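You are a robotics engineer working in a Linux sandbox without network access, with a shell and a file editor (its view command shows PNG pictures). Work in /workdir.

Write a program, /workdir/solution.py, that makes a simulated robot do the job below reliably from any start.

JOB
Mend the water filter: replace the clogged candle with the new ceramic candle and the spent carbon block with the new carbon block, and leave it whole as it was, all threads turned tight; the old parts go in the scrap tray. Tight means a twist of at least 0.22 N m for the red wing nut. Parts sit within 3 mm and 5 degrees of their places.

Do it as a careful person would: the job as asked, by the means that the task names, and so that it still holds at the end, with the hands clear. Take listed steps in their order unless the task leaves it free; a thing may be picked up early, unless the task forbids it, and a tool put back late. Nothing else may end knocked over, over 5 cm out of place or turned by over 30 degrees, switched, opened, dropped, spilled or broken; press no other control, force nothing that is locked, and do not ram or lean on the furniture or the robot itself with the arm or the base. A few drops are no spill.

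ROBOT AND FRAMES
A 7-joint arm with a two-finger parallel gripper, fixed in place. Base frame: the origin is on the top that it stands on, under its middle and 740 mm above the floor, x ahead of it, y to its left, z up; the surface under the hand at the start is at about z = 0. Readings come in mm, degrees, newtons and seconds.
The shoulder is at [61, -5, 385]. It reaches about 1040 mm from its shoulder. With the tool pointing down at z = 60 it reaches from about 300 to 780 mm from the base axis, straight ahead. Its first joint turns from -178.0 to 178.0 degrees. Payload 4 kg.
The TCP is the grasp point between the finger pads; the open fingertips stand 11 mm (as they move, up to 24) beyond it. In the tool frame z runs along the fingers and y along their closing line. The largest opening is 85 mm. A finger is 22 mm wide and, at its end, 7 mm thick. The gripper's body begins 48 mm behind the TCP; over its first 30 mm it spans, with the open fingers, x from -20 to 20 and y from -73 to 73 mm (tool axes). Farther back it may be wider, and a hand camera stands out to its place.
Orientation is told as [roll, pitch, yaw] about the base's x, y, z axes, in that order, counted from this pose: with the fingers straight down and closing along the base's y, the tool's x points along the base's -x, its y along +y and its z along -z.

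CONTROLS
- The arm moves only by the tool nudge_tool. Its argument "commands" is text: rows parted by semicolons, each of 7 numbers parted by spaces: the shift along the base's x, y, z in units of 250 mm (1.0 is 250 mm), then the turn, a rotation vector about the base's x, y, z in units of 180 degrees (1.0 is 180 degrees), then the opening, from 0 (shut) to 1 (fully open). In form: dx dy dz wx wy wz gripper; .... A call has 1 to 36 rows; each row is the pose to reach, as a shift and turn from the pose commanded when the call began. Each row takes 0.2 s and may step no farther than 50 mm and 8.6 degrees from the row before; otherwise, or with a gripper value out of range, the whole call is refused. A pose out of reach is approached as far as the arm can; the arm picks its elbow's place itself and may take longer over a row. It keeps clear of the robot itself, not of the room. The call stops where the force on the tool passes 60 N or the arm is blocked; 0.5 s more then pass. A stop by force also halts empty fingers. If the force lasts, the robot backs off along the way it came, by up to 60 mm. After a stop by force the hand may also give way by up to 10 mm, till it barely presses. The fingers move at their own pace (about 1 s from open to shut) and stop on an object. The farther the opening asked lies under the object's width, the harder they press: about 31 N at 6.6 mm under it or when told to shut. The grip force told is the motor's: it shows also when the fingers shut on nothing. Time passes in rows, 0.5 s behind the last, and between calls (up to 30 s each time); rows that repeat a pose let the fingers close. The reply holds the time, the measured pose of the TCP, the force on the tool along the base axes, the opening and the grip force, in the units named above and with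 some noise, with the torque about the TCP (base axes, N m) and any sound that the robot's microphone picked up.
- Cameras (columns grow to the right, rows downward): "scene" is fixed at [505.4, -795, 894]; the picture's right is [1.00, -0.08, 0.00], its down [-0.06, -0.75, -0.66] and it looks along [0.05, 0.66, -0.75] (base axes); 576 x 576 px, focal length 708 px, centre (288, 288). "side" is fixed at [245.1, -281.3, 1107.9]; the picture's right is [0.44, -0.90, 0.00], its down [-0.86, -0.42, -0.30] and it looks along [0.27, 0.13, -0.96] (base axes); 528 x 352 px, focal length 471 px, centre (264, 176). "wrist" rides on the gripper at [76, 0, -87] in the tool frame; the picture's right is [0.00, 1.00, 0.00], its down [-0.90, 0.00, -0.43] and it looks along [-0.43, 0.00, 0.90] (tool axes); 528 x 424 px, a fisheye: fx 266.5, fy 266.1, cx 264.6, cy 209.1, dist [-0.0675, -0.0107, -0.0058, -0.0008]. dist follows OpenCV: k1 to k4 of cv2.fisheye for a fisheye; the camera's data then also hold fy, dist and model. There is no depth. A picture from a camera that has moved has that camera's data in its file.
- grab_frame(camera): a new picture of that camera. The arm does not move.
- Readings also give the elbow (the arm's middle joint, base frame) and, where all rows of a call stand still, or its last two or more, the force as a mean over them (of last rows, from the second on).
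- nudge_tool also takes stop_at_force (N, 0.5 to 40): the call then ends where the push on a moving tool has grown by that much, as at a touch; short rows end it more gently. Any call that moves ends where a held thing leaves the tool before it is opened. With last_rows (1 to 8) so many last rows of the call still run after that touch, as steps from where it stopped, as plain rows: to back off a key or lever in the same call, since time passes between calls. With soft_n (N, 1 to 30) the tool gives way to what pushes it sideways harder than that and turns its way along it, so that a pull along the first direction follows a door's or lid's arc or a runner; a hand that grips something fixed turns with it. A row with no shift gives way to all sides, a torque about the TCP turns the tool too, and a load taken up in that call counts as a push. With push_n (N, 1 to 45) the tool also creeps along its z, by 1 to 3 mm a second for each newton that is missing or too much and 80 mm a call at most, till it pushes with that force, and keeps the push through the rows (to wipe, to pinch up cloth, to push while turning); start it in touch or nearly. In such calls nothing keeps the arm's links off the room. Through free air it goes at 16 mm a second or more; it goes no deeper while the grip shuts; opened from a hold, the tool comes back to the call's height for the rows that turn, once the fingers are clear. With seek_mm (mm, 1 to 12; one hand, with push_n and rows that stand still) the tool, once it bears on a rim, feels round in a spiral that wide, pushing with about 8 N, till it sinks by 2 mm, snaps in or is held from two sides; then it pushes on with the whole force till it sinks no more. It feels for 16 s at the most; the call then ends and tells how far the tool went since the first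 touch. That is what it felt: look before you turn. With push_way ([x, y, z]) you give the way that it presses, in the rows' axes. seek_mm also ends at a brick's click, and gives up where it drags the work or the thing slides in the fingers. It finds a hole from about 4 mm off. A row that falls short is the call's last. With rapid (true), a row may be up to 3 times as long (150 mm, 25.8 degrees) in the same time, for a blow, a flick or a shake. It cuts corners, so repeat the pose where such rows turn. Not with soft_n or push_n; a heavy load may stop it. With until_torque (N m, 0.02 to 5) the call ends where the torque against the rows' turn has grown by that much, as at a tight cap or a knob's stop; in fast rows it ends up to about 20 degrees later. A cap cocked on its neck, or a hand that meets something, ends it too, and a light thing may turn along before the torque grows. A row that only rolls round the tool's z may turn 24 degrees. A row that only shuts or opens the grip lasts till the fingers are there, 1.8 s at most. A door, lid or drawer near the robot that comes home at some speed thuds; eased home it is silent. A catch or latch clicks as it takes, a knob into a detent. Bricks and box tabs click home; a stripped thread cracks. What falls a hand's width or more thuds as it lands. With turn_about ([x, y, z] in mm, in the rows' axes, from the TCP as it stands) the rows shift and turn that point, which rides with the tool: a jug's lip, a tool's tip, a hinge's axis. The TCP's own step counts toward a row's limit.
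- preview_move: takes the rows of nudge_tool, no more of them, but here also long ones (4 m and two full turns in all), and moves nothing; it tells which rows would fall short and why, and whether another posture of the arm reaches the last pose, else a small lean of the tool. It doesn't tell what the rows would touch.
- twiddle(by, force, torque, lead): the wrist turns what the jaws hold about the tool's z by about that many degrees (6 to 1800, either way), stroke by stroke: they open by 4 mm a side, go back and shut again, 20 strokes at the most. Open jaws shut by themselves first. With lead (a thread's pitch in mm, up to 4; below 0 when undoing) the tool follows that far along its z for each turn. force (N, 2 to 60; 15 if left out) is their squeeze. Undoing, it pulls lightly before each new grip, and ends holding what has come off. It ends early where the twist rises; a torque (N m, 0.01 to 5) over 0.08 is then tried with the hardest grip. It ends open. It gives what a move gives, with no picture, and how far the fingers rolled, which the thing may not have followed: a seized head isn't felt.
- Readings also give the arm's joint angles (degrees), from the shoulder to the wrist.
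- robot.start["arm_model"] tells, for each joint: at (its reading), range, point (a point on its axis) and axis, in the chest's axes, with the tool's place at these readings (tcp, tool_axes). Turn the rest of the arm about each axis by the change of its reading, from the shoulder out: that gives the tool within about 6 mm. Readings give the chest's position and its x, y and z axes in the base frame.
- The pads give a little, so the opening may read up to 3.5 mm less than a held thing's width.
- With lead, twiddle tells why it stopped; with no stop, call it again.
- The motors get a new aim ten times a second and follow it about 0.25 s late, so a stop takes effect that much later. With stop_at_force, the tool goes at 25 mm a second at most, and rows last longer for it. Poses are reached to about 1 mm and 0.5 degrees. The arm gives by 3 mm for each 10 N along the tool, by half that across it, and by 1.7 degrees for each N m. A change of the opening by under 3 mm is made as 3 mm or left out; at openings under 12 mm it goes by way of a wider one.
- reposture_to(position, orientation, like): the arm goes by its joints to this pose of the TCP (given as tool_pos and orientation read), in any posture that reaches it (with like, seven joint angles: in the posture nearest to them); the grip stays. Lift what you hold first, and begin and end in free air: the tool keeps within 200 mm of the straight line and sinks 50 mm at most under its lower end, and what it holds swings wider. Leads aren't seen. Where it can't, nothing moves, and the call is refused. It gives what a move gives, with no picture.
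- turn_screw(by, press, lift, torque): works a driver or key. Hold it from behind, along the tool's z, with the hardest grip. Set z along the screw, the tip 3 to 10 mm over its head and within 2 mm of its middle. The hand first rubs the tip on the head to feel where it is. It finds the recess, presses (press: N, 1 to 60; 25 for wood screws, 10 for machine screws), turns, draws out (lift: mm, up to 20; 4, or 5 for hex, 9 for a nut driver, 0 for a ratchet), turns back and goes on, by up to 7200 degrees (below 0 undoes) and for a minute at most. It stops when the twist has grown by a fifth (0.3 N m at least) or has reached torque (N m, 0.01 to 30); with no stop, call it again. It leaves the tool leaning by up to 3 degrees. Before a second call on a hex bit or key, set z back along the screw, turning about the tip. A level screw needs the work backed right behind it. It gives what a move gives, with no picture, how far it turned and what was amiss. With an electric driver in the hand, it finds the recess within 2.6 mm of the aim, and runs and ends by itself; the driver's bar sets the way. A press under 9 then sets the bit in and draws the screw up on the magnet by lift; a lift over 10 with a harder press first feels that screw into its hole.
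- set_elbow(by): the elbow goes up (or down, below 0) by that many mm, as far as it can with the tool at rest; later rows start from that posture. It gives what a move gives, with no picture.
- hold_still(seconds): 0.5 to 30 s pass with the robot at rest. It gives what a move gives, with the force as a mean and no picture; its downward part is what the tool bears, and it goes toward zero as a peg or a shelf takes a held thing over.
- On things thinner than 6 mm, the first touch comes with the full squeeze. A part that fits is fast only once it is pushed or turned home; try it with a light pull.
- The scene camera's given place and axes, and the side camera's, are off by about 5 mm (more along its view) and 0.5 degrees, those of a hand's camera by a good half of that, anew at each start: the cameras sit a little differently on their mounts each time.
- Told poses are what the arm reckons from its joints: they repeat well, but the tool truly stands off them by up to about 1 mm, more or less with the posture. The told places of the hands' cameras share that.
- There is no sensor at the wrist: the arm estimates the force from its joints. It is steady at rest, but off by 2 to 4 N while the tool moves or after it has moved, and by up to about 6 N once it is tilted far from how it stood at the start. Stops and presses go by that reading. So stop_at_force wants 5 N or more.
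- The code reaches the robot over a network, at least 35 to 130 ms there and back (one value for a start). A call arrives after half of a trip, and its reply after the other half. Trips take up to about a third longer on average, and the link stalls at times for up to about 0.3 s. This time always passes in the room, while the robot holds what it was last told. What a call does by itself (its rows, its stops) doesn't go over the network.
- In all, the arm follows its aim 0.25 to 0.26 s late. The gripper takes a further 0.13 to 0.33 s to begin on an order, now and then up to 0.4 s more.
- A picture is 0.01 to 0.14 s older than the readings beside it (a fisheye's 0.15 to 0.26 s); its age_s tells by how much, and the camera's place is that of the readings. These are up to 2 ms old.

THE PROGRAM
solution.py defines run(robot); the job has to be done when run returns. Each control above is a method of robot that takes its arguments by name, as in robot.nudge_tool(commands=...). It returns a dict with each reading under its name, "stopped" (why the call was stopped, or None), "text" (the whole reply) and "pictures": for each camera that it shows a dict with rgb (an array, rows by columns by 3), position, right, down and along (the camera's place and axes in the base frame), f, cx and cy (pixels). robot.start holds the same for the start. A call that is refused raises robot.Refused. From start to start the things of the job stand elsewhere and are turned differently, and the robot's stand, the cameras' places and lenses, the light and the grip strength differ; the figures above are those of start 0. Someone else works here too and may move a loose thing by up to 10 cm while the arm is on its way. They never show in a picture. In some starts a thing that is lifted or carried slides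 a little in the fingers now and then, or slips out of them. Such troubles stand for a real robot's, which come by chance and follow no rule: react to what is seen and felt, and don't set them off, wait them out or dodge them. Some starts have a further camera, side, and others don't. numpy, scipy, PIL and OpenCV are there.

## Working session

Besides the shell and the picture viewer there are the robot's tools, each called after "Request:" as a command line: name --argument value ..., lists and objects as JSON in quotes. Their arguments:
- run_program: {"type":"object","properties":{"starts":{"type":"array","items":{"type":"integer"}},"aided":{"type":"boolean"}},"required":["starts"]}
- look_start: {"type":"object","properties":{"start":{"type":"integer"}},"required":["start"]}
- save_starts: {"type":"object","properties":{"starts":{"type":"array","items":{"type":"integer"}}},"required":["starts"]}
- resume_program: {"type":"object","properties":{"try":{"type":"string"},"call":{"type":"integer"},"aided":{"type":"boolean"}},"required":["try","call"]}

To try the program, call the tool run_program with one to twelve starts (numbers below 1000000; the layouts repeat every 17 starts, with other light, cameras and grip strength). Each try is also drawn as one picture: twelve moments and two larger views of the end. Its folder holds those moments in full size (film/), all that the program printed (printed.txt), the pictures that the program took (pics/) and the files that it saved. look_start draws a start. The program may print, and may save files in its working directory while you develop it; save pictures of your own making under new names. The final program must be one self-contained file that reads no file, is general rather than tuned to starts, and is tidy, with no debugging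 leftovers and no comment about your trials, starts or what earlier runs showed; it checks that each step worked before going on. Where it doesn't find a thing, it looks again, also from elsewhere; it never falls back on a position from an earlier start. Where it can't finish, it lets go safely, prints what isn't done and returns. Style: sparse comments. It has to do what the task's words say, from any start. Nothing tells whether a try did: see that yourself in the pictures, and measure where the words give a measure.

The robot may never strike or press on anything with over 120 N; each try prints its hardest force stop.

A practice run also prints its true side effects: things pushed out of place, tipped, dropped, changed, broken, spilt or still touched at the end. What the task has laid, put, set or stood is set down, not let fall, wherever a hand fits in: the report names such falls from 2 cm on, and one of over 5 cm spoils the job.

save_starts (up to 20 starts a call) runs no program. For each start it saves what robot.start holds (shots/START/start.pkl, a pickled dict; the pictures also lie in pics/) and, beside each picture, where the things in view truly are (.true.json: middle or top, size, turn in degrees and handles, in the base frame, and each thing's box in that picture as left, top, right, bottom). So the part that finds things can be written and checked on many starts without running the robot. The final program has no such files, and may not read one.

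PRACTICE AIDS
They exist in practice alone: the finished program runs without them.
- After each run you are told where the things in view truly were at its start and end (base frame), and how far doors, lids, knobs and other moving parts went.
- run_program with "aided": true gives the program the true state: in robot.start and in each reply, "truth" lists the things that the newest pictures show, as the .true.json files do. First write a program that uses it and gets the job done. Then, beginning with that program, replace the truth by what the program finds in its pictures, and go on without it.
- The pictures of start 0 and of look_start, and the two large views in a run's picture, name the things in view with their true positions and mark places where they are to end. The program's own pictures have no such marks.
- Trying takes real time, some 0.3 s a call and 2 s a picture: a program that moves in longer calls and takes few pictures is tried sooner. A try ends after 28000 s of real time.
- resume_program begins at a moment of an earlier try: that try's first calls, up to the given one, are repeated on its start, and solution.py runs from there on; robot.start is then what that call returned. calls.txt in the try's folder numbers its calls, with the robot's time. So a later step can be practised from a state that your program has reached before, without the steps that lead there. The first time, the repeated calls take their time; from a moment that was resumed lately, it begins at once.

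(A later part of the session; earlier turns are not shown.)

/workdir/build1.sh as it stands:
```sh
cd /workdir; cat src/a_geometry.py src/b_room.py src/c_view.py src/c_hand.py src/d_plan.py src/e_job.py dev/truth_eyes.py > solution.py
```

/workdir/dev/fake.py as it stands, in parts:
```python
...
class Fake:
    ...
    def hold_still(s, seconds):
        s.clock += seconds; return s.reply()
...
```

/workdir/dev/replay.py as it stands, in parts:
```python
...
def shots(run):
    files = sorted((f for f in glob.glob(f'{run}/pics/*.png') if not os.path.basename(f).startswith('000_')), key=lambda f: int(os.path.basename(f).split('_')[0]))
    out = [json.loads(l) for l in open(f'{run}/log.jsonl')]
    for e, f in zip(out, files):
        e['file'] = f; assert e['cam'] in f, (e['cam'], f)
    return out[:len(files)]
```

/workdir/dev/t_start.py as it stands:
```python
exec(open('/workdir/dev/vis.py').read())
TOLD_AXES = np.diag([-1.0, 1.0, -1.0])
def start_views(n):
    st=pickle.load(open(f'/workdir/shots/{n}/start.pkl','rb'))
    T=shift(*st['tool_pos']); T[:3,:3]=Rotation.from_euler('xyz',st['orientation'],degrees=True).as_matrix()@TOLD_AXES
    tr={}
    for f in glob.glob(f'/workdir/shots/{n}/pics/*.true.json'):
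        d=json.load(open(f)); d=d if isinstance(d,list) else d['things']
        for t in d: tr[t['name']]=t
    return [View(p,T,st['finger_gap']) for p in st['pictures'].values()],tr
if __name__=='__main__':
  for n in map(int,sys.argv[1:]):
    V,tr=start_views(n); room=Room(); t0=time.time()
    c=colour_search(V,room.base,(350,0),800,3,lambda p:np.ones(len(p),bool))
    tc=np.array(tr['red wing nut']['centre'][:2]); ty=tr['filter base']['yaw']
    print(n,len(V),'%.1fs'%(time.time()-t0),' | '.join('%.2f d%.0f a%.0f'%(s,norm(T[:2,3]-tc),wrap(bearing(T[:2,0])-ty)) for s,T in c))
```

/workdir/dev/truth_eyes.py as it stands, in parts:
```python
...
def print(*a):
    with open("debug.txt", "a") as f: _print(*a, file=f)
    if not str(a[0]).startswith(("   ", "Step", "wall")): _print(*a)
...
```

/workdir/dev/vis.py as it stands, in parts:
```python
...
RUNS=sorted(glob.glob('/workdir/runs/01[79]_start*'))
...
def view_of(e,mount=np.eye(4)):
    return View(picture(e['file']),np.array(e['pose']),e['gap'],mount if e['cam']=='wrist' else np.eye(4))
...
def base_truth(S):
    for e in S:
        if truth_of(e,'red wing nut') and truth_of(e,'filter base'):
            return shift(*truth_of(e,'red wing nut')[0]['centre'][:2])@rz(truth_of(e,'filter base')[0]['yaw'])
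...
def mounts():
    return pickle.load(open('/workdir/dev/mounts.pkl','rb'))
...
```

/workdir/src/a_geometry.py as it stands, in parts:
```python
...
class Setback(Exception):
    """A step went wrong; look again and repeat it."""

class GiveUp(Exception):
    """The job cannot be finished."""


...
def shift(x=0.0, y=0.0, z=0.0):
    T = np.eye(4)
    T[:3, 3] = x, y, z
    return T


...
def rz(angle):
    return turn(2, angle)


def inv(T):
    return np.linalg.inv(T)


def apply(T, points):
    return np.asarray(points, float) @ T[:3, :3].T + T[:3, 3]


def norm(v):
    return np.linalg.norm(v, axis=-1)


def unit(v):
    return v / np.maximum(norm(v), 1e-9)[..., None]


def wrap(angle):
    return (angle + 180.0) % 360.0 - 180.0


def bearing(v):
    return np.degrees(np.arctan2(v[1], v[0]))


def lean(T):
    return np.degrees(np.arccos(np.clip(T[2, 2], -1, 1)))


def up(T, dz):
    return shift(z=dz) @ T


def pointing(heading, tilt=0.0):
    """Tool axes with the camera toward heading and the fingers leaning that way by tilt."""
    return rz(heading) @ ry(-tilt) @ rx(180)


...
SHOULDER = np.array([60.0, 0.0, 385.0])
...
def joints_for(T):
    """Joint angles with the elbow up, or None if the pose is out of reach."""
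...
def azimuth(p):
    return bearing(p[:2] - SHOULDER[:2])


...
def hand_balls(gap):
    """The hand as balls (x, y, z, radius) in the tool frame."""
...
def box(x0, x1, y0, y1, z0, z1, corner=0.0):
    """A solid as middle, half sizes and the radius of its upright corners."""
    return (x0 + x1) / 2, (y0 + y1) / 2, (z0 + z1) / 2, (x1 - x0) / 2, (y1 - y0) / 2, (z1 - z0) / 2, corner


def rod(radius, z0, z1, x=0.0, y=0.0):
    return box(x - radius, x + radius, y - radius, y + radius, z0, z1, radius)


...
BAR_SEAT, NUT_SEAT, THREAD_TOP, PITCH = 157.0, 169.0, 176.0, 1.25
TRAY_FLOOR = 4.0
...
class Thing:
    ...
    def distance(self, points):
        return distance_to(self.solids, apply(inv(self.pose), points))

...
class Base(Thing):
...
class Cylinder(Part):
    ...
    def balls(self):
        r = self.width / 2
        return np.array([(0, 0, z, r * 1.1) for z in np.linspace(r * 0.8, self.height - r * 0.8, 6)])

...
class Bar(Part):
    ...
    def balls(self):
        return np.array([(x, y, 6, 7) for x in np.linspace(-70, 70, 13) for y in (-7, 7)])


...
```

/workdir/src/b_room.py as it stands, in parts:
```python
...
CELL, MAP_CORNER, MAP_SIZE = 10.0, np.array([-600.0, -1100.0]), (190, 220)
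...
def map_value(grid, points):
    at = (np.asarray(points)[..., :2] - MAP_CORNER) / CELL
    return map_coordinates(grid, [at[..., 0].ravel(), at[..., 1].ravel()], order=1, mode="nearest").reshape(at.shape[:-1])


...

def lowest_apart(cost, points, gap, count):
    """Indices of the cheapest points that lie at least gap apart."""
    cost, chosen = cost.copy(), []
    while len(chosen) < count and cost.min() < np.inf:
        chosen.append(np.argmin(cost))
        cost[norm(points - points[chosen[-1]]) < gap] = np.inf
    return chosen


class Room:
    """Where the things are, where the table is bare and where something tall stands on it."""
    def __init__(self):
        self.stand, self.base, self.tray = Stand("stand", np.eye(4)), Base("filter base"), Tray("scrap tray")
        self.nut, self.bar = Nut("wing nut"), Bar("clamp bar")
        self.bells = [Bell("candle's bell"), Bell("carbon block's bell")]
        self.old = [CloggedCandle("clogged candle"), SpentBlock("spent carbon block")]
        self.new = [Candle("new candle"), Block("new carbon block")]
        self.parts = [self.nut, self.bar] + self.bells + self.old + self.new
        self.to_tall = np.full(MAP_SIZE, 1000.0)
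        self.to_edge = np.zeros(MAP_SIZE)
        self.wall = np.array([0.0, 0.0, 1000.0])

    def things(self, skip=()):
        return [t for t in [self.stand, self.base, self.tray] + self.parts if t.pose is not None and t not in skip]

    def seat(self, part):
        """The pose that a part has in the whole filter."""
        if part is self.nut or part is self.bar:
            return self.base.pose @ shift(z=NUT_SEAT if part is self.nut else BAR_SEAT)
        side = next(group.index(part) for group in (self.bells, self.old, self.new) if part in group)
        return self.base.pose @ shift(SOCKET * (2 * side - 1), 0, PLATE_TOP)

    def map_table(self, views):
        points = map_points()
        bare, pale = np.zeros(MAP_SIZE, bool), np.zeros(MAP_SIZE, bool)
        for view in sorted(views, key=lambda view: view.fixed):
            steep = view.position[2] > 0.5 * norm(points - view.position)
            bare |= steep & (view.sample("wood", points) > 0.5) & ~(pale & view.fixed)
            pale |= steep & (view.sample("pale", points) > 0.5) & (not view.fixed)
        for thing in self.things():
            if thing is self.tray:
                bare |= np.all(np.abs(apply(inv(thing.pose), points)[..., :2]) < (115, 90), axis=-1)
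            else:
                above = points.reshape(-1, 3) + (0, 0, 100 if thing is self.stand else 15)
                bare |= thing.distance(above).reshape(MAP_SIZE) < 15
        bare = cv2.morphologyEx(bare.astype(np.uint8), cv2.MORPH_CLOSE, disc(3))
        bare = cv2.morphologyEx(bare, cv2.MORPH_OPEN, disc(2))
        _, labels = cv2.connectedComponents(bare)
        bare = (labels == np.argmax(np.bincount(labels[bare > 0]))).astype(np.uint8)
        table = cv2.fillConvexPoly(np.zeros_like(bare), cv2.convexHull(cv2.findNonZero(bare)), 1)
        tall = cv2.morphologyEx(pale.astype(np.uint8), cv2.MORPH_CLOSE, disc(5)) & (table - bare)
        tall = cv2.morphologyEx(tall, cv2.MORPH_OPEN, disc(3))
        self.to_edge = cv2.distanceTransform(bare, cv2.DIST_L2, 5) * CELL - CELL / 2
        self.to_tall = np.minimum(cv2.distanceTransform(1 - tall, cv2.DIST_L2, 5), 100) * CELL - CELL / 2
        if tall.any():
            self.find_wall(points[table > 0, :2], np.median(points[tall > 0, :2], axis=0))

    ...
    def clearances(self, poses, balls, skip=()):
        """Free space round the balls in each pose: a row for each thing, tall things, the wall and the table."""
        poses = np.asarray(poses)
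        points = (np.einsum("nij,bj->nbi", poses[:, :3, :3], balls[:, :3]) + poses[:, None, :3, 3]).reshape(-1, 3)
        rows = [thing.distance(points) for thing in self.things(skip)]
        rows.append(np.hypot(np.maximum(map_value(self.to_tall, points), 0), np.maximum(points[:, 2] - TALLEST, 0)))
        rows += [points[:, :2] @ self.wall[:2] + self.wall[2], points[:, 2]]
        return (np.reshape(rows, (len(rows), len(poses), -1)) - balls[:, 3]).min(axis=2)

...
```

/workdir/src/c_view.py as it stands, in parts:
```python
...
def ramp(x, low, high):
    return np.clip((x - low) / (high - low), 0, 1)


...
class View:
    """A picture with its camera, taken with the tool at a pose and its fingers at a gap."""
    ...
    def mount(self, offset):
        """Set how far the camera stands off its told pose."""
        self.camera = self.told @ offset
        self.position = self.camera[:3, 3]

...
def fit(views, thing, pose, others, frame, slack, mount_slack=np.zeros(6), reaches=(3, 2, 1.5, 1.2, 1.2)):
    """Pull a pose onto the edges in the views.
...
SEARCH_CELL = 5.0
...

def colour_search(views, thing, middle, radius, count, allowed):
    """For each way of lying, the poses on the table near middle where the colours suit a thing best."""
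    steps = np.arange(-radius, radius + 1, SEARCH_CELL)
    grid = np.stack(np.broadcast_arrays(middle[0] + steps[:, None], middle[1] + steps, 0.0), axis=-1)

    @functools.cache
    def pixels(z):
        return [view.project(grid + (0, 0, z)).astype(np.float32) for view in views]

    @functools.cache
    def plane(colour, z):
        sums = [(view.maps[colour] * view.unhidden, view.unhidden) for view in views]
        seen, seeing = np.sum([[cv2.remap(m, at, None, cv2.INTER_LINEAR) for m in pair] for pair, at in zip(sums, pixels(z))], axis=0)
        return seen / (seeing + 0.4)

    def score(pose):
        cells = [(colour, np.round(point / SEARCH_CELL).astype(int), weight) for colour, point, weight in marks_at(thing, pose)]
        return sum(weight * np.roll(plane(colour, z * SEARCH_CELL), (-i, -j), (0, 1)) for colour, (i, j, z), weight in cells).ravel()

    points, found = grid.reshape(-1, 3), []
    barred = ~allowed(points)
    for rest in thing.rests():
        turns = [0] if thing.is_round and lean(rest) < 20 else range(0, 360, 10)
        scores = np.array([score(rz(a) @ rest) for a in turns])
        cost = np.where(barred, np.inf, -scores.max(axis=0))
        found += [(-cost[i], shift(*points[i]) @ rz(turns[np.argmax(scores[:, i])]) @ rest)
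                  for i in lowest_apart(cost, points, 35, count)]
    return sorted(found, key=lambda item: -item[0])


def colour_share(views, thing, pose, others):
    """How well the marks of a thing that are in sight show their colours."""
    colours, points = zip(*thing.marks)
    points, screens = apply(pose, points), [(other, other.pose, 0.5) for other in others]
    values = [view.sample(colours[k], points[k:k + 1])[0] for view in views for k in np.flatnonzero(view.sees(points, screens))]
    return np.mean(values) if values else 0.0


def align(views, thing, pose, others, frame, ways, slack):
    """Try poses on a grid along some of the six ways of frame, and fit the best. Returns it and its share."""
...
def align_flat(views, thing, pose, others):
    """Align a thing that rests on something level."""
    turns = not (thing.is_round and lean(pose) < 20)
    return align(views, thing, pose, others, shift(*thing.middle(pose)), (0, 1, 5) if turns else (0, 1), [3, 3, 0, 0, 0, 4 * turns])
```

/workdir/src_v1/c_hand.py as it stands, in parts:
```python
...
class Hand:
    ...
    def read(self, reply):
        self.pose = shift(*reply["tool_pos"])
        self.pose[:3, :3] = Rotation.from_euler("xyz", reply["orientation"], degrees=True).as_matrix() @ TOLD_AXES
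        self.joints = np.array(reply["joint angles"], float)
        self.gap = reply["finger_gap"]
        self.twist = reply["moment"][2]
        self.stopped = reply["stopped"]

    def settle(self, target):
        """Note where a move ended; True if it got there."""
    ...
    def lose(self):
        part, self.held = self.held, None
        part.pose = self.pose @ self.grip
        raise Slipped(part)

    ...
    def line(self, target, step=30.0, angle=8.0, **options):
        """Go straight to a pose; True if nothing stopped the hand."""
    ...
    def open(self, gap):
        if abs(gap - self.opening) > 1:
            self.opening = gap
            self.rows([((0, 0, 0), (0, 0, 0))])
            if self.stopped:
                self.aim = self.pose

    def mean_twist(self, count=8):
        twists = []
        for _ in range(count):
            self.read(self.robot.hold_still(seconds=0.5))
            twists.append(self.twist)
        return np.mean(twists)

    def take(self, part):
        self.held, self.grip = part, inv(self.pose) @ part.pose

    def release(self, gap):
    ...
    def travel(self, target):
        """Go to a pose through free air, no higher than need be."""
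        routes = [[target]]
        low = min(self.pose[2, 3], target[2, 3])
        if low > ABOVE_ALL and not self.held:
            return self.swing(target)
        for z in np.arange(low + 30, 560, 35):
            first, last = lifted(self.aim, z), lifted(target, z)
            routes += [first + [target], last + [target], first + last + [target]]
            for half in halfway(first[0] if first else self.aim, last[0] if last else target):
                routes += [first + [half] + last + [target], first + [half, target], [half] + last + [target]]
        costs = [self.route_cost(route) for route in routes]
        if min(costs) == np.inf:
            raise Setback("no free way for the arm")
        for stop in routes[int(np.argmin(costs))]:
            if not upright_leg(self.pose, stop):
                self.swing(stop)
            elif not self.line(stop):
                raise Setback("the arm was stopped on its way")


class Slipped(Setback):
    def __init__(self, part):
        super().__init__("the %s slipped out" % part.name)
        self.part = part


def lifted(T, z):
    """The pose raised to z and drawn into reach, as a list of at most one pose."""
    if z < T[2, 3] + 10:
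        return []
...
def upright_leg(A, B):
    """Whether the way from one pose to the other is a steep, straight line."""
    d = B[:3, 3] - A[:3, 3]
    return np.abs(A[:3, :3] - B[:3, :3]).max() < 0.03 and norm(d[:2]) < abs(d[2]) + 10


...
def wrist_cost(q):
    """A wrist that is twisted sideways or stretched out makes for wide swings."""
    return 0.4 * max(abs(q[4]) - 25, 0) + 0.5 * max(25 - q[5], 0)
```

```bash
cd /workdir; python3 - <<'EOF'
p='src/b_room.py'; s=open(p).read()
s=s.replace('''        self.to_edge = cv2.distanceTransform(bare, cv2.DIST_L2, 5) * CELL - CELL / 2
        self.to_tall = np.minimum(cv2.distanceTransform(1 - tall, cv2.DIST_L2, 5), 100) * CELL - CELL / 2
''','''        self.to_edge, self.to_tall = depth_in(bare) - depth_in(1 - bare), depth_in(1 - tall)
''')
s=s.replace('''def lowest_apart(''','''def depth_in(region):
    return np.clip(cv2.distanceTransform(region, cv2.DIST_L2, 5) - 0.5, 0, 100) * CELL


def lowest_apart(''')
s=s.replace("np.hypot(np.maximum(map_value(self.to_tall, points), 0), np.maximum","np.hypot(map_value(self.to_tall, points), np.maximum")
s=s.replace("self.to_edge = np.zeros(MAP_SIZE)","self.to_edge = np.full(MAP_SIZE, 1000.0)")
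s=s.replace('''    def map_table(self, views):''','''    def holder(self, point):
        """The filter's base or the tray, if the point lies over it."""
        for thing, size in ((self.base, (114, 54)), (self.tray, (95, 70))):
            if thing.pose is not None and np.all(np.abs(apply(inv(thing.pose), point)[:2]) < size):
                return thing
        return None

    def move(self, thing, pose):
        """Note a thing's new pose; what lies in it goes along."""
        for part in self.things([self.stand, self.base, self.tray]):
            if self.holder(part.middle()) is thing:
                part.pose = pose @ inv(thing.pose) @ part.pose
        thing.pose = pose

    def map_table(self, views):''')
open(p,'w').write(s)
p='src/c_view.py'; s=open(p).read()
s=s.replace('def colour_search(views, thing, middle, radius, count, allowed):','def colour_search(views, thing, count, toll):')
s=s.replace('''"""For each way of lying, the poses on the table near middle where the colours suit a thing best."""
    steps = np.arange(-radius, radius + 1, SEARCH_CELL)
    grid = np.stack(np.broadcast_arrays(middle[0] + steps[:, None], middle[1] + steps, 0.0), axis=-1)
''','''"""For each way of lying, the poses on the table where the colours suit a thing best, less a toll by place."""
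    grid = np.moveaxis(np.mgrid[-550:1150:SEARCH_CELL, -1050:1050:SEARCH_CELL, :1][..., 0], 0, -1)
''')
s=s.replace('    barred = ~allowed(points)\n','    tolls = toll(points)\n').replace('cost = np.where(barred, np.inf, -scores.max(axis=0))','cost = tolls - scores.max(axis=0)')
s=s.replace('''        found += [(-cost[i], shift(*points[i]) @ rz(turns[np.argmax(scores[:, i])]) @ rest)
                  for i in lowest_apart(cost, points, 35, count)]
    return sorted(found, key=lambda item: -item[0])''','''        found += [shift(*points[i]) @ rz(turns[np.argmax(scores[:, i])]) @ rest for i in lowest_apart(cost, points, 35, count)]
    return found''')
s+='''

def flipped(thing, pose):
    """The pose turned end for end."""
    middle = shift(*thing.middle(pose))
    return middle @ rz(180) @ inv(middle) @ pose


def rate(views, thing, pose, others):
    """Align a resting thing. Returns how well it then suits the views, and its pose."""
    pose, share = align_flat(views, thing, pose, others)
    if any(other.distance(thing.middle(pose)[None])[0] < 0 for other in others if other.height == thing.height > 0):
        return 0.0, pose
    return share * ramp(colour_share(views, thing, pose, others), 0, 0.2), pose


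def guesses(views, room, thing):
    """Likely poses of a thing with their ratings, the best first."""
    others = room.things([thing])

    def toll(points):
        taken = np.min([other.distance(points + (0, 0, 20)) for other in others if other is not room.tray], axis=0) < 10
        away = 0 if thing.pose is None else norm(points - thing.middle())
        return taken + 0.6 * ramp(map_value(room.to_edge, points), 20, -50) + 0.2 * ramp(away, 120, 500)

    poses = colour_search(views, thing, 4, toll)
    poses += [flipped(thing, T) for T in poses if lean(T) > 45]
    poses = [up(T, TRAY_FLOOR * (room.holder(thing.middle(T)) is room.tray is not thing)) for T in poses]
    near = [view for view in views if not view.fixed]
    rated = [rate(near if room.to_edge.min() < 0 else views, thing, T, others) for T in poses]
    rated = [(rating * (0.5 + colour_share(views, thing, T, others)) * (1 - min(toll(thing.middle(T)[None] * (1, 1, 0))[0], 0.9)), T) for rating, T in rated]
    return sorted(rated, key=lambda guess: -guess[0])
'''
open(p,'w').write(s)
EOF
cat > dev/t_survey.py <<'EOF'
exec(open('/workdir/dev/vis.py').read())
MT=mounts()
def tpos(t): return np.array(t.get('centre',t.get('top'))[:2],float)
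for r in RUNS[int(sys.argv[1])::2]:
    S=shots(r); V=[view_of(e) for e in S if e['tag']=='survey']
    tr={}
    for e in S[:6]:
        for t in e['truth']: tr.setdefault(t['name'],t)
    room=Room(); txt=r[-11:]
    for thing,name in ((room.base,'red wing nut'),(room.tray,'twin scrap'),(room.new[0],'new ceramic candle'),(room.new[1],'new carbon block')):
        t0=time.time()
        if thing is room.new[0]:
            room.map_table(V)
            for v in V:
                if not v.fixed: v.mount(MT[r][0])
        G=guesses(V,room,thing); thing.pose=G[0][1]
        if thing is room.base:
            for p in [room.nut,room.bar]+room.bells+room.old: p.pose=room.seat(p)
        txt+='\n    %s %s edge %.0f %.1fs '%(name[-6:],tr[name].get('tilt'),map_value(room.to_edge,tpos(tr[name])[None])[0],time.time()-t0)+' | '.join('%s%.2f d%.0f'%('L' if lean(T)>20 else '',s,norm(thing.middle(T)[:2]-tpos(tr[name]))) for s,T in G[:4])
        if thing is room.base: txt+=' yaw %.1f'%wrap(bearing(thing.pose[:2,0])-tr['filter base']['yaw'])
    print(txt,flush=True)
EOF
(OMP_NUM_THREADS=1 python3 dev/t_survey.py 0 > /tmp/s0 & OMP_NUM_THREADS=1 python3 dev/t_survey.py 1 >/tmp/s1; wait); cat /tmp/s0 /tmp/s1
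```

```text
/017_start1
    ng nut 0 edge 1000 1.7s 0.42 d4 | 0.09 d78 | 0.09 d73 | 0.08 d82 yaw -0.5
     scrap None edge 1000 0.9s 0.53 d3 | 0.24 d34 | 0.19 d5 | 0.11 d40
    candle 0 edge 282 1.3s 0.97 d1 | 0.97 d1 | L0.25 d35 | L0.17 d316
     block 0 edge 109 1.6s 0.88 d2 | 0.88 d2 | L0.35 d86 | L0.26 d35
/017_start2
    ng nut 0 edge 1000 1.7s 0.42 d2 | 0.10 d18 | 0.09 d90 | 0.08 d15 yaw -0.4
     scrap None edge 1000 0.9s 0.67 d3 | 0.25 d35 | 0.19 d37 | 0.17 d4
    candle 0 edge 220 1.3s 0.72 d2 | L0.28 d274 | L0.23 d274 | L0.18 d35
     block 0 edge 195 2.1s 0.67 d1 | 0.66 d1 | L0.18 d3 | L0.17 d3
019_start20
    ng nut 0 edge 1000 1.6s 0.31 d1 | 0.09 d83 | 0.08 d22 | 0.07 d10 yaw 0.5
     scrap None edge 1000 0.9s 0.72 d5 | 0.21 d13 | 0.15 d31 | 0.13 d23
    candle 0 edge 283 1.4s 0.84 d1 | L0.22 d29 | L0.21 d21 | L0.16 d351
     block 0 edge 71 1.7s 0.72 d2 | L0.12 d6 | L0.10 d7 | L0.08 d11
019_start22
    ng nut 0 edge 1000 1.7s 0.42 d4 | 0.15 d10 | 0.13 d87 | 0.07 d82 yaw -0.4
     scrap None edge 1000 0.8s 0.83 d6 | 0.39 d33 | 0.26 d31 | 0.21 d38
    candle 0 edge 75 1.5s 1.02 d1 | 1.01 d1 | L0.31 d14 | L0.27 d8
     block 0 edge 293 1.9s 0.66 d0 | 0.66 d0 | L0.10 d35 | L0.09 d35
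019_start25
    ng nut 0 edge 1000 1.7s 0.28 d2 | 0.09 d77 | 0.07 d50 | 0.07 d60 yaw 0.6
     scrap None edge 1000 0.9s 0.52 d5 | 0.28 d5 | 0.26 d20 | 0.19 d48
    candle 0 edge 140 1.5s 0.93 d2 | L0.19 d33 | L0.18 d30 | L0.17 d30
     block 0 edge 154 1.9s 0.81 d1 | L0.16 d33 | L0.11 d35 | L0.11 d34
019_start27
    ng nut 0 edge 1000 2.0s 0.36 d4 | 0.14 d9 | 0.09 d73 | 0.06 d89 yaw -0.2
     scrap None edge 1000 0.8s 0.76 d2 | 0.27 d24 | 0.17 d33 | 0.12 d25
    candle 0 edge 126 1.5s 0.91 d3 | L0.31 d354 | L0.30 d44 | L0.28 d47
     block 0 edge 265 2.2s 0.86 d4 | L0.26 d40 | L0.20 d40 | L0.12 d38
019_start29
    ng nut 0 edge 1000 1.6s 0.30 d4 | 0.09 d2 | 0.09 d84 | 0.08 d86 yaw 0.4
     scrap None edge 1000 0.9s 0.48 d11 | 0.24 d39 | 0.23 d35 | 0.19 d38
    candle 0 edge 187 1.2s 0.94 d2 | 0.94 d2 | L0.23 d34 | L0.21 d30
     block 0 edge 145 1.6s 0.71 d2 | 0.71 d2 | L0.45 d126 | L0.43 d106
019_start32
    ng nut 0 edge 1000 1.5s 0.44 d1 | 0.11 d83 | 0.08 d84 | 0.06 d69 yaw 0.2
     scrap None edge 1000 0.9s 0.61 d3 | 0.29 d37 | 0.20 d1 | 0.13 d25
    candle 0 edge 233 1.2s 0.83 d1 | L0.26 d16 | 0.24 d334 | L0.22 d310
     block 0 edge 203 2.1s 0.81 d0 | 0.81 d0 | L0.12 d38 | L0.12 d37
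017_start10
    ng nut 0 edge 1000 1.9s 0.30 d2 | 0.09 d13 | 0.09 d86 | 0.07 d35 yaw -0.5
     scrap None edge 1000 0.8s 0.50 d5 | 0.16 d49 | 0.11 d38 | 0.09 d43
    candle 0 edge 111 1.2s 0.77 d5 | L0.38 d42 | L0.32 d26 | L0.25 d405
     block 0 edge 269 2.0s 0.74 d5 | 0.74 d5 | L0.27 d32 | L0.24 d32
/017_start7
    ng nut 0 edge 1000 1.6s 0.36 d1 | 0.14 d83 | 0.08 d84 | 0.04 d65 yaw -0.4
     scrap None edge 1000 0.9s 0.66 d3 | 0.26 d39 | 0.13 d8 | 0.09 d30
    candle 90 edge 270 1.2s L0.80 d2 | L0.74 d8 | L0.21 d61 | L0.19 d51
     block 0 edge 131 1.6s 0.78 d1 | 0.78 d1 | L0.13 d9 | L0.13 d26
019_start21
    ng nut 0 edge 1000 1.6s 0.38 d1 | 0.09 d83 | 0.08 d62 | 0.05 d52 yaw 0.4
     scrap None edge 1000 0.8s 0.88 d3 | 0.33 d18 | 0.31 d26 | 0.25 d30
    candle 0 edge 106 1.4s 0.94 d1 | 0.94 d1 | L0.36 d30 | L0.28 d34
     block 0 edge 309 2.0s 0.83 d0 | 0.83 d0 | L0.13 d33 | L0.13 d34
019_start23
    ng nut 0 edge 1000 1.5s 0.25 d4 | 0.03 d49 | 0.01 d60 | 0.01 d66 yaw -0.1
     scrap None edge 1000 0.9s 0.60 d8 | 0.14 d1 | 0.13 d48 | 0.12 d34
    candle 0 edge 194 1.3s 0.89 d1 | L0.38 d32 | L0.38 d33 | L0.23 d15
     block 0 edge 301 1.9s 0.72 d1 | L0.12 d38 | L0.11 d35 | L0.07 d6
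019_start26
    ng nut 0 edge 1000 1.7s 0.37 d4 | 0.21 d8 | 0.11 d84 | 0.10 d10 yaw 0.0
     scrap None edge 1000 0.9s 0.56 d7 | 0.25 d32 | 0.25 d29 | 0.25 d41
    candle 0 edge 179 1.4s 0.75 d2 | 0.75 d2 | L0.28 d200 | L0.22 d34
     block 0 edge 273 1.8s 0.70 d2 | 0.70 d2 | L0.17 d35 | 0.15 d212
019_start28
    ng nut 0 edge 1000 1.7s 0.43 d2 | 0.11 d88 | 0.07 d56 | 0.05 d81 yaw -0.5
     scrap None edge 1000 0.9s 0.68 d4 | 0.24 d33 | 0.19 d20 | 0.14 d42
    candle 0 edge 149 1.3s 0.85 d0 | L0.20 d215 | L0.18 d214 | L0.18 d33
     block 0 edge 79 1.7s 0.74 d1 | 0.74 d1 | L0.12 d20 | L0.10 d23
019_start30
    ng nut 0 edge 1000 1.6s 0.35 d4 | 0.15 d82 | 0.11 d62 | 0.09 d84 yaw 0.3
     scrap None edge 1000 0.9s 0.68 d2 | 0.32 d35 | 0.24 d33 | 0.16 d41
    candle 0 edge 227 1.3s 0.94 d2 | L0.30 d36 | L0.26 d35 | L0.24 d33
     block 0 edge 87 2.0s 0.65 d1 | 0.65 d1 | L0.11 d36 | L0.09 d16
019_start33
    ng nut 0 edge 1000 1.7s 0.26 d2 | 0.12 d4 | 0.10 d15 | 0.07 d83 yaw 0.1
     scrap None edge 1000 0.9s 0.65 d3 | 0.23 d2 | 0.16 d34 | 0.15 d33
    candle 0 edge 143 1.4s 0.99 d1 | L0.28 d31 | L0.28 d31 | L0.25 d202
     block 0 edge 229 1.8s 0.79 d1 | L0.11 d35 | L0.08 d34 | L0.05 d341
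```

```bash
cd /workdir; cat > dev/t_wall.py <<'EOF'
exec(open('/workdir/dev/vis.py').read())
exec(open('/workdir/dev/t_start.py').read().split("if __name__")[0].split("\n",1)[1])
for r in RUNS:
    S=shots(r); E=[e for e in S if e['tag']=='survey']; V=[view_of(e) for e in E]
    room=Room(); room.base.pose=base_truth(S); room.map_table(V); w=room.wall
    P=[np.array(e['pose']) for e in E if e['cam']=='wrist']
    cl=room.clearances(P,hand_balls(85))[-2]
    n=int(r.split('start')[1]); V0,tr=start_views(n); r0=Room(); r0.base.pose=room.base.pose
    try: r0.map_table(V0); w0=r0.wall
    except Exception as ex: w0=np.zeros(3)
    b=room.base.pose[:3,3]
    print(r[-11:],'wall dir %.0f dist %.0f'%(bearing(-w[:2]),w[2]+w[:2]@SHOULDER[:2]),'base az %.0f r %.0f towall %.0f'%(azimuth(b),norm(b[:2]-SHOULDER[:2]),b[:2]@w[:2]+w[2]),'clear',cl.round(),'| from start: dir %.0f dist %.0f'%(bearing(-w0[:2]),w0[2]+w0[:2]@SHOULDER[:2]), 'start tool',V0[0].hand[0,:3].round())
EOF
python3 dev/t_wall.py
```

```text
/017_start1 wall dir 45 dist 696 base az -29 r 317 towall 609 clear [224. 496. 817.] | from start: dir 45 dist 703 start tool [467.  45. 415.]
017_start10 wall dir -135 dist 300 base az -20 r 675 towall 580 clear [100. 389. 629.] | from start: dir -135 dist 307 start tool [ 313. -296.  432.]
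/017_start2 wall dir 45 dist 675 base az -36 r 470 towall 599 clear [841. 525. 240.] | from start: dir 46 dist 670 start tool [ 189. -376.  401.]
/017_start7 wall dir 45 dist 633 base az -52 r 355 towall 676 clear [891. 611. 302.] | from start: dir 45 dist 633 start tool [ 328. -359.  369.]
019_start20 wall dir 48 dist 707 base az -19 r 581 towall 482 clear [202. 457. 773.] | from start: dir 49 dist 682 start tool [504. 256. 362.]
019_start21 wall dir 46 dist 718 base az -25 r 470 towall 567 clear [231. 498. 817.] | from start: dir 45 dist 732 start tool [462. 113. 431.]
019_start22 wall dir 49 dist 742 base az -13 r 550 towall 478 clear [759. 451. 213.] | from start: dir 45 dist 746 start tool [ 334. -276.  411.]
019_start23 wall dir 47 dist 719 base az -17 r 352 towall 562 clear [198. 443. 753.] | from start: dir 46 dist 727 start tool [467.  31. 431.]
019_start25 wall dir 45 dist 626 base az -36 r 443 towall 554 clear [192. 477. 793.] | from start: dir 45 dist 640 start tool [550.  69. 343.]
019_start26 wall dir 47 dist 719 base az -14 r 548 towall 453 clear [189. 426. 733.] | from start: dir 49 dist 684 start tool [428.  92. 437.]
019_start27 wall dir -135 dist 293 base az -20 r 675 towall 573 clear [ 93. 383. 623.] | from start: dir -135 dist 286 start tool [ 346. -319.  361.]
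019_start28 wall dir 45 dist 682 base az -27 r 477 towall 534 clear [785. 466. 198.] | from start: dir 45 dist 675 start tool [ 166. -385.  375.]
019_start29 wall dir 45 dist 633 base az -23 r 410 towall 482 clear [132. 392. 708.] | from start: dir 45 dist 633 start tool [494. -83. 409.]
019_start30 wall dir 45 dist 640 base az -15 r 375 towall 453 clear [647. 341. 107.] | from start: dir 45 dist 618 start tool [ 411. -173.  408.]
019_start32 wall dir 0 dist 655 base az -77 r 312 towall 585 clear [798. 477. 199.] | from start: dir 0 dist 685 start tool [  54. -410.  373.]
019_start33 wall dir 135 dist 611 base az 49 r 472 towall 575 clear [808. 499. 206.] | from start: dir -180 dist 1000 start tool [419. 236. 407.]
```

```bash
cd /workdir; python3 - <<'EOF'
p='src/c_view.py'; s=open(p).read()
s=s[:s.index('def rate(views')]
s=s.replace('''        self.camera = self.told @ offset
''','''        self.camera = self.told if self.fixed else self.told @ offset
''').replace('"""Set how far the camera stands off its told pose."""','''"""Set how far the hand's camera stands off its told pose."""''')
s+='''def rate(views, room, thing, pose):
    """Align a resting thing. Returns how well it then suits the views, and its pose."""
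    others, twin = room.things([thing]), room.twins.get(thing)
    pose, share = align_flat(views, thing, pose, others)
    if twin in others and twin.distance(thing.middle(pose)[None])[0] < 0:
        return 0.0, pose
    return share * ramp(colour_share(views, thing, pose, others), 0, 0.2), pose


def best_of(rated):
    return max(rated, key=lambda item: item[0])


def guesses(views, room, thing):
    """The likeliest poses of a thing anywhere on the table, in the tray or in the filter, the best first."""
    others = room.things([thing])

    def toll(points):
        away = 0 if thing.pose is None else norm((points - thing.middle())[..., :2])
        return 0.6 * ramp(map_value(room.to_edge, points), 20, -50) + 0.2 * ramp(away, 120, 500)

    def taken(points):
        return np.min([other.distance(points + (0, 0, 20)) for other in others], axis=0) < 5

    poses = colour_search(views, thing, 4, lambda points: toll(points) + taken(points))
    poses += [flipped(thing, T) for T in poses if lean(T) > 45]
    if thing in room.parts:
        poses = [up(T, TRAY_FLOOR * (room.holder(thing.middle(T)) is room.tray)) for T in poses] + room.perches(thing)
    near = [view for view in views if not view.fixed] if thing in room.parts else views
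    rated = [rate(near or views, room, thing, T) for T in poses]
    worth = [rating * (0.5 + colour_share(views, thing, T, others)) * (1 - toll(thing.middle(T)[None])[0]) for rating, T in rated]
    cost = np.where(np.greater(worth, 0.05), np.negative(worth), np.inf)
    return [rated[i][1] for i in lowest_apart(cost, np.array([thing.middle(T) for _, T in rated]), 15, 3)]
'''
open(p,'w').write(s)

p='src/b_room.py'; s=open(p).read()
s=s.replace('''        self.to_tall = np.full''','''        self.twins = {a: b for pair in [self.bells, *zip(self.old, self.new)] for a, b in (pair, pair[::-1])}
        self.to_tall = np.full''')
s=s.replace('''    def holder(self, point):''','''    def perches(self, part):
        """The poses in which a part can sit in the filter, home or not."""
        seat = self.seat(part)
        if part is self.nut:
            height = np.clip(part.pose[2, 3], NUT_SEAT, THREAD_TOP) - NUT_SEAT
            return [up(seat, height) @ rz(spin) for spin in range(0, 180, 20)]
        return [seat, up(seat, 8)] if part is self.bar else [seat]

    def holder(self, point):''')
open(p,'w').write(s)

p='src/c_hand.py'; s=open(p).read()
s=s.replace('''    def mean_twist(self''','''    def come_to_rest(self):
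        for _ in range(6):
            before = self.pose
            self.read(self.robot.hold_still(seconds=0.5))
            if norm(self.pose[:3, 3] - before[:3, 3]) < 0.4:
                break
        self.settle(self.aim)

    def rise_to(self, z):
        for raised in lifted(self.aim, z):
            self.line(raised, step=20)

    def mean_twist(self''')
s=s.replace('''        self.held, self.grip = part, inv(self.pose) @ part.pose
''','''        """Note that the fingers hold a part, which lines it up between them."""
        grip = inv(self.pose) @ part.pose
        if not part.is_round:
            grip = rz(90 - (bearing(grip[:2, 0]) + 90) % 180) @ grip
        self.held, self.grip = part, shift(y=-apply(grip, [0, 0, part.grip_height])[1]) @ grip
''')
s=s.replace('''        routes = [[target]]
        low = min(self.pose[2, 3], target[2, 3])
''','''        if upright_leg(self.pose, target) and norm(self.pose[:3, 3] - target[:3, 3]) < 20:
            return self.line(target)
        routes = [[target]]
        low = min(self.pose[2, 3], target[2, 3])
''')
s=s.replace('raise Setback("no free way for the arm")','raise NoWay("there is no free way for the arm")')
s=s.replace('''class Slipped(Setback):
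    def __init__(self, part):
        super().__init__("the %s slipped out" % part.name)
        self.part = part


''','')
s=s.replace('raise Slipped(part)','raise Slipped("the %s slipped out" % part.name)')
open(p,'w').write(s)
p='src/a_geometry.py'; s=open(p).read()
s=s.replace('''class GiveUp(''','''class Slipped(Setback):
    """The held part has left the fingers."""


class NoWay(Setback):
    """The arm can't get there without touching something."""


class GiveUp(''')
open(p,'w').write(s)
EOF
cat > src/d_eyes.py <<'EOF'


# ---------------------------------------------------------------- looking

SURE = 0.25
FIRST_SWEEP = ((-40, 0, 12), (0, 0, 30), (40, 0, 12))
SECOND_SWEEP = ((-75, 150, 0), (-25, 150, 0), (25, 150, 0), (75, 150, 0))
ROUND_THE_ROD = ((-135, 240), (-45, 270), (45, 225), (135, 270), (0, 225))


class Eyes:
    """Finds the things and keeps their poses in the room up to date."""

    def __init__(self, robot, hand, room):
        self.robot, self.hand, self.room = robot, hand, room
        self.mount = np.eye(4)
        self.ahead = azimuth(hand.pose[:3, 3])

    def look(self, camera="wrist"):
        self.hand.come_to_rest()
        picture = self.robot.grab_frame(camera=camera)["pictures"][camera]
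        return View(picture, self.hand.pose, self.hand.gap, self.mount)

    def overview(self):
        return [self.look(camera) for camera in self.robot.start["pictures"] if camera != "wrist"]

    def is_free(self, T):
        return joints_for(T) is not None and self.room.clearances([T], self.hand.balls(), [self.hand.held]).min() > 15

    def look_from(self, poses):
        """Views from those of the poses that the arm can get to."""
        views = []
        for T in filter(self.is_free, poses):
            with contextlib.suppress(NoWay):
                self.hand.travel(T)
                views.append(self.look())
        return views

    def look_at(self, point, distance, heading):
        """A view of a point, as nearly from above and with the camera as nearly toward heading as can be."""
        options = [(abs(tilt) + 0.2 * abs(way - heading) + 0.2 * more,
                    shift(*point) @ pointing(azimuth(point) + way, tilt) @ shift(-35, 0, -distance - more))
                   for tilt in (0, 15, -15, 30, -30, 45, 60) for way in range(-150, 151, 30) for more in (0, 70, 140)]
        options = [(cost + wrist_cost(joints_for(T)), T) for cost, T in options if joints_for(T) is not None]
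        for _, T in sorted(options, key=lambda option: option[0]):
            if self.is_free(T):
                return self.look_from([T])
        return []

    def sweep(self, stations):
        poses = [shift(*SHOULDER[:2]) @ rz(self.ahead + pan) @ shift(480, 0, 400) @ pointing(heading, tilt)
                 for pan, heading, tilt in stations]
        self.hand.rise_to(400)
        return self.look_from(poses[::1 if azimuth(self.hand.pose[:3, 3]) < self.ahead else -1]) + self.overview()

    def survey(self):
        room, hand = self.room, self.hand
        views = [View(picture, hand.pose, hand.gap) for picture in self.robot.start["pictures"].values()]
        for pose in guesses(views, room, room.base)[:1]:
            self.ahead = azimuth(pose[:3, 3])
        hand.open(85)
        views = []
        for stations in (FIRST_SWEEP, SECOND_SWEEP, FIRST_SWEEP):
            views = views[-6:] + self.sweep(stations)
            if any(self.calibrate(pose, views) for pose in guesses(views, room, room.base)[:1]):
                break
        else:
            raise GiveUp("the filter is not to be found")
        for view in views:
            view.mount(self.mount)
        for thing in [room.tray] + room.new:
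            self.find(thing, views)
        room.map_table(views)

    def calibrate(self, pose, far_views):
        """Measure the whole filter and the mount of the hand's camera together, in views from all round the rod."""
        room = self.room
        room.assemble(pose)
        room.map_table(far_views)
        views = self.look_from([shift(*pose[:2, 3], z) @ pointing(azimuth(pose[:3, 3]) + spin) for spin, z in ROUND_THE_ROD])
        if len(views) < 3:
            return False
        whole, others = copy.copy(room.base), room.bells + room.old + [room.nut]
        whole.edges = np.concatenate([Base.edges, raised(Bar.edges, BAR_SEAT)])
        whole.screen += (box(-76, 76, -13, 13, BAR_SEAT, NUT_SEAT),)
        pose, _ = align_flat(views, whole, pose, others)
        pose, offset, share = fit(views, whole, pose, others, pose, [3, 3, 0, 0, 0, 2], [3, 3, 3, 0.4, 0.4, 0.4],
                                  reaches=(7, 5, 3, 2, 1.5, 1.2, 1.2))
        room.assemble(max(pose, pose @ rz(180), key=lambda T: colour_share(views, room.base, T, [])))
        if share < 0.5:
            return False
        self.mount = self.mount @ offset
        for view in views:
            view.mount(self.mount)
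        rating, room.nut.pose = best_of([rate(views[-2:], room, room.nut, T) for T in room.perches(room.nut)])
        return rating > 0.7 * SURE

    def confirm(self, thing, views, sure=SURE):
        """Whether a thing shows about where it should be. Its pose is set right, unless it is known better."""
        room = self.room
        rating, pose = rate(views, room, thing, thing.pose)
        corners = thing.edges["point"]
        known = room.base is thing or room.base is room.holder(thing.middle())
        if rating > sure and norm(apply(pose, corners) - apply(thing.pose, corners)).max() > 1.8 * known:
            room.move(thing, pose)
        return rating > sure

    def find(self, thing, views=()):
        """Search ever wider for a thing, and make sure of it from close by."""
        last, views = thing.pose, list(views)
        searches = [list] if views else [lambda: self.look_round(last[:3, 3] * (1, 1, 0))]
        for search in searches + [lambda: self.sweep(SECOND_SWEEP), lambda: self.sweep(FIRST_SWEEP)]:
            views = views[-6:] + search()
            for pose in guesses(views, self.room, thing):
                thing.pose = pose
                rating, pose = self.examine(thing)
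                thing.pose = last
                if rating > SURE:
                    turned = last is not None and not thing.is_round and (inv(last) @ pose)[0, 0] < 0
                    return self.room.move(thing, flipped(thing, pose) if turned else pose)
        raise GiveUp("the %s is not to be found" % thing.name)

    def look_round(self, point):
        self.hand.rise_to(250)
        return self.look_at(point, 330, -90) + self.look_at(point, 330, 90) + self.overview()

    def examine(self, thing):
        """Rate a guess in close views; a lying part may point either way."""
        lying = lean(thing.pose) > 45
        views = [view for heading in ((-60, 60) if lying else (0,)) for view in self.look_at(thing.middle(), 170, heading)]
        poses = [thing.pose, flipped(thing, thing.pose)] if lying else [thing.pose]
        return best_of([rate(views, self.room, thing, T) for T in poses]) if views else (0.0, thing.pose)

    def check(self, part):
        """Look whether a part is where it should be, else search for it. Returns how far it was off."""
        before, views = part.middle(), [self.look()]
        holder = self.room.holder(before)
        holder_seen = holder is None or self.confirm(holder, views)
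        if not self.confirm(part, views):
            if not holder_seen:
                self.find(holder)
            self.find(part)
        return norm(part.middle() - before)

    def check_load(self, holder=None):
        """Look how the held part sits between the pads, and where its holder is. Returns how far that was off."""
        hand, part, views = self.hand, self.hand.held, [self.look()]
        others, frame = self.room.things([part]), hand.pose @ shift(z=part.grip_reach)
        spin = 0 if part.is_round else 3
        pose, share = align(views, part, part.pose, others, frame, (0, 2), [3, 0.5, 3, 0, 0, spin])
        swivelled, better = align(views, part, pose, others, frame, (0, 2, 4), [3, 0.5, 3, 0, 2, spin])
        if better > share + 0.1:
            pose, share = swivelled, better
        slide, sight = pose[:3, 3] - part.pose[:3, 3], unit(views[0].position - part.pose[:3, 3])
        if share > SURE and (norm(np.cross(slide, sight)) > 1.2 or abs(slide @ sight) > 2.5):
            part.pose = pose
            hand.take(part)
        if holder is None:
            return 0.0
        before = holder.middle()
        if not self.confirm(holder, views, 0.8 * SURE):
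            self.find(holder)
        return norm(holder.middle() - before)
EOF
python3 - <<'EOF'
p='/workdir/src/b_room.py'; s=open(p).read()
s=s.replace('''    def perches(self''','''    def assemble(self, pose):
        """Note that the whole filter stands at a pose."""
        self.base.pose = pose
        for part in [self.nut, self.bar] + self.bells + self.old:
            part.pose = self.seat(part)

    def perches(self''')
open(p,'w').write(s)
EOF
```

```text
(no output)
```

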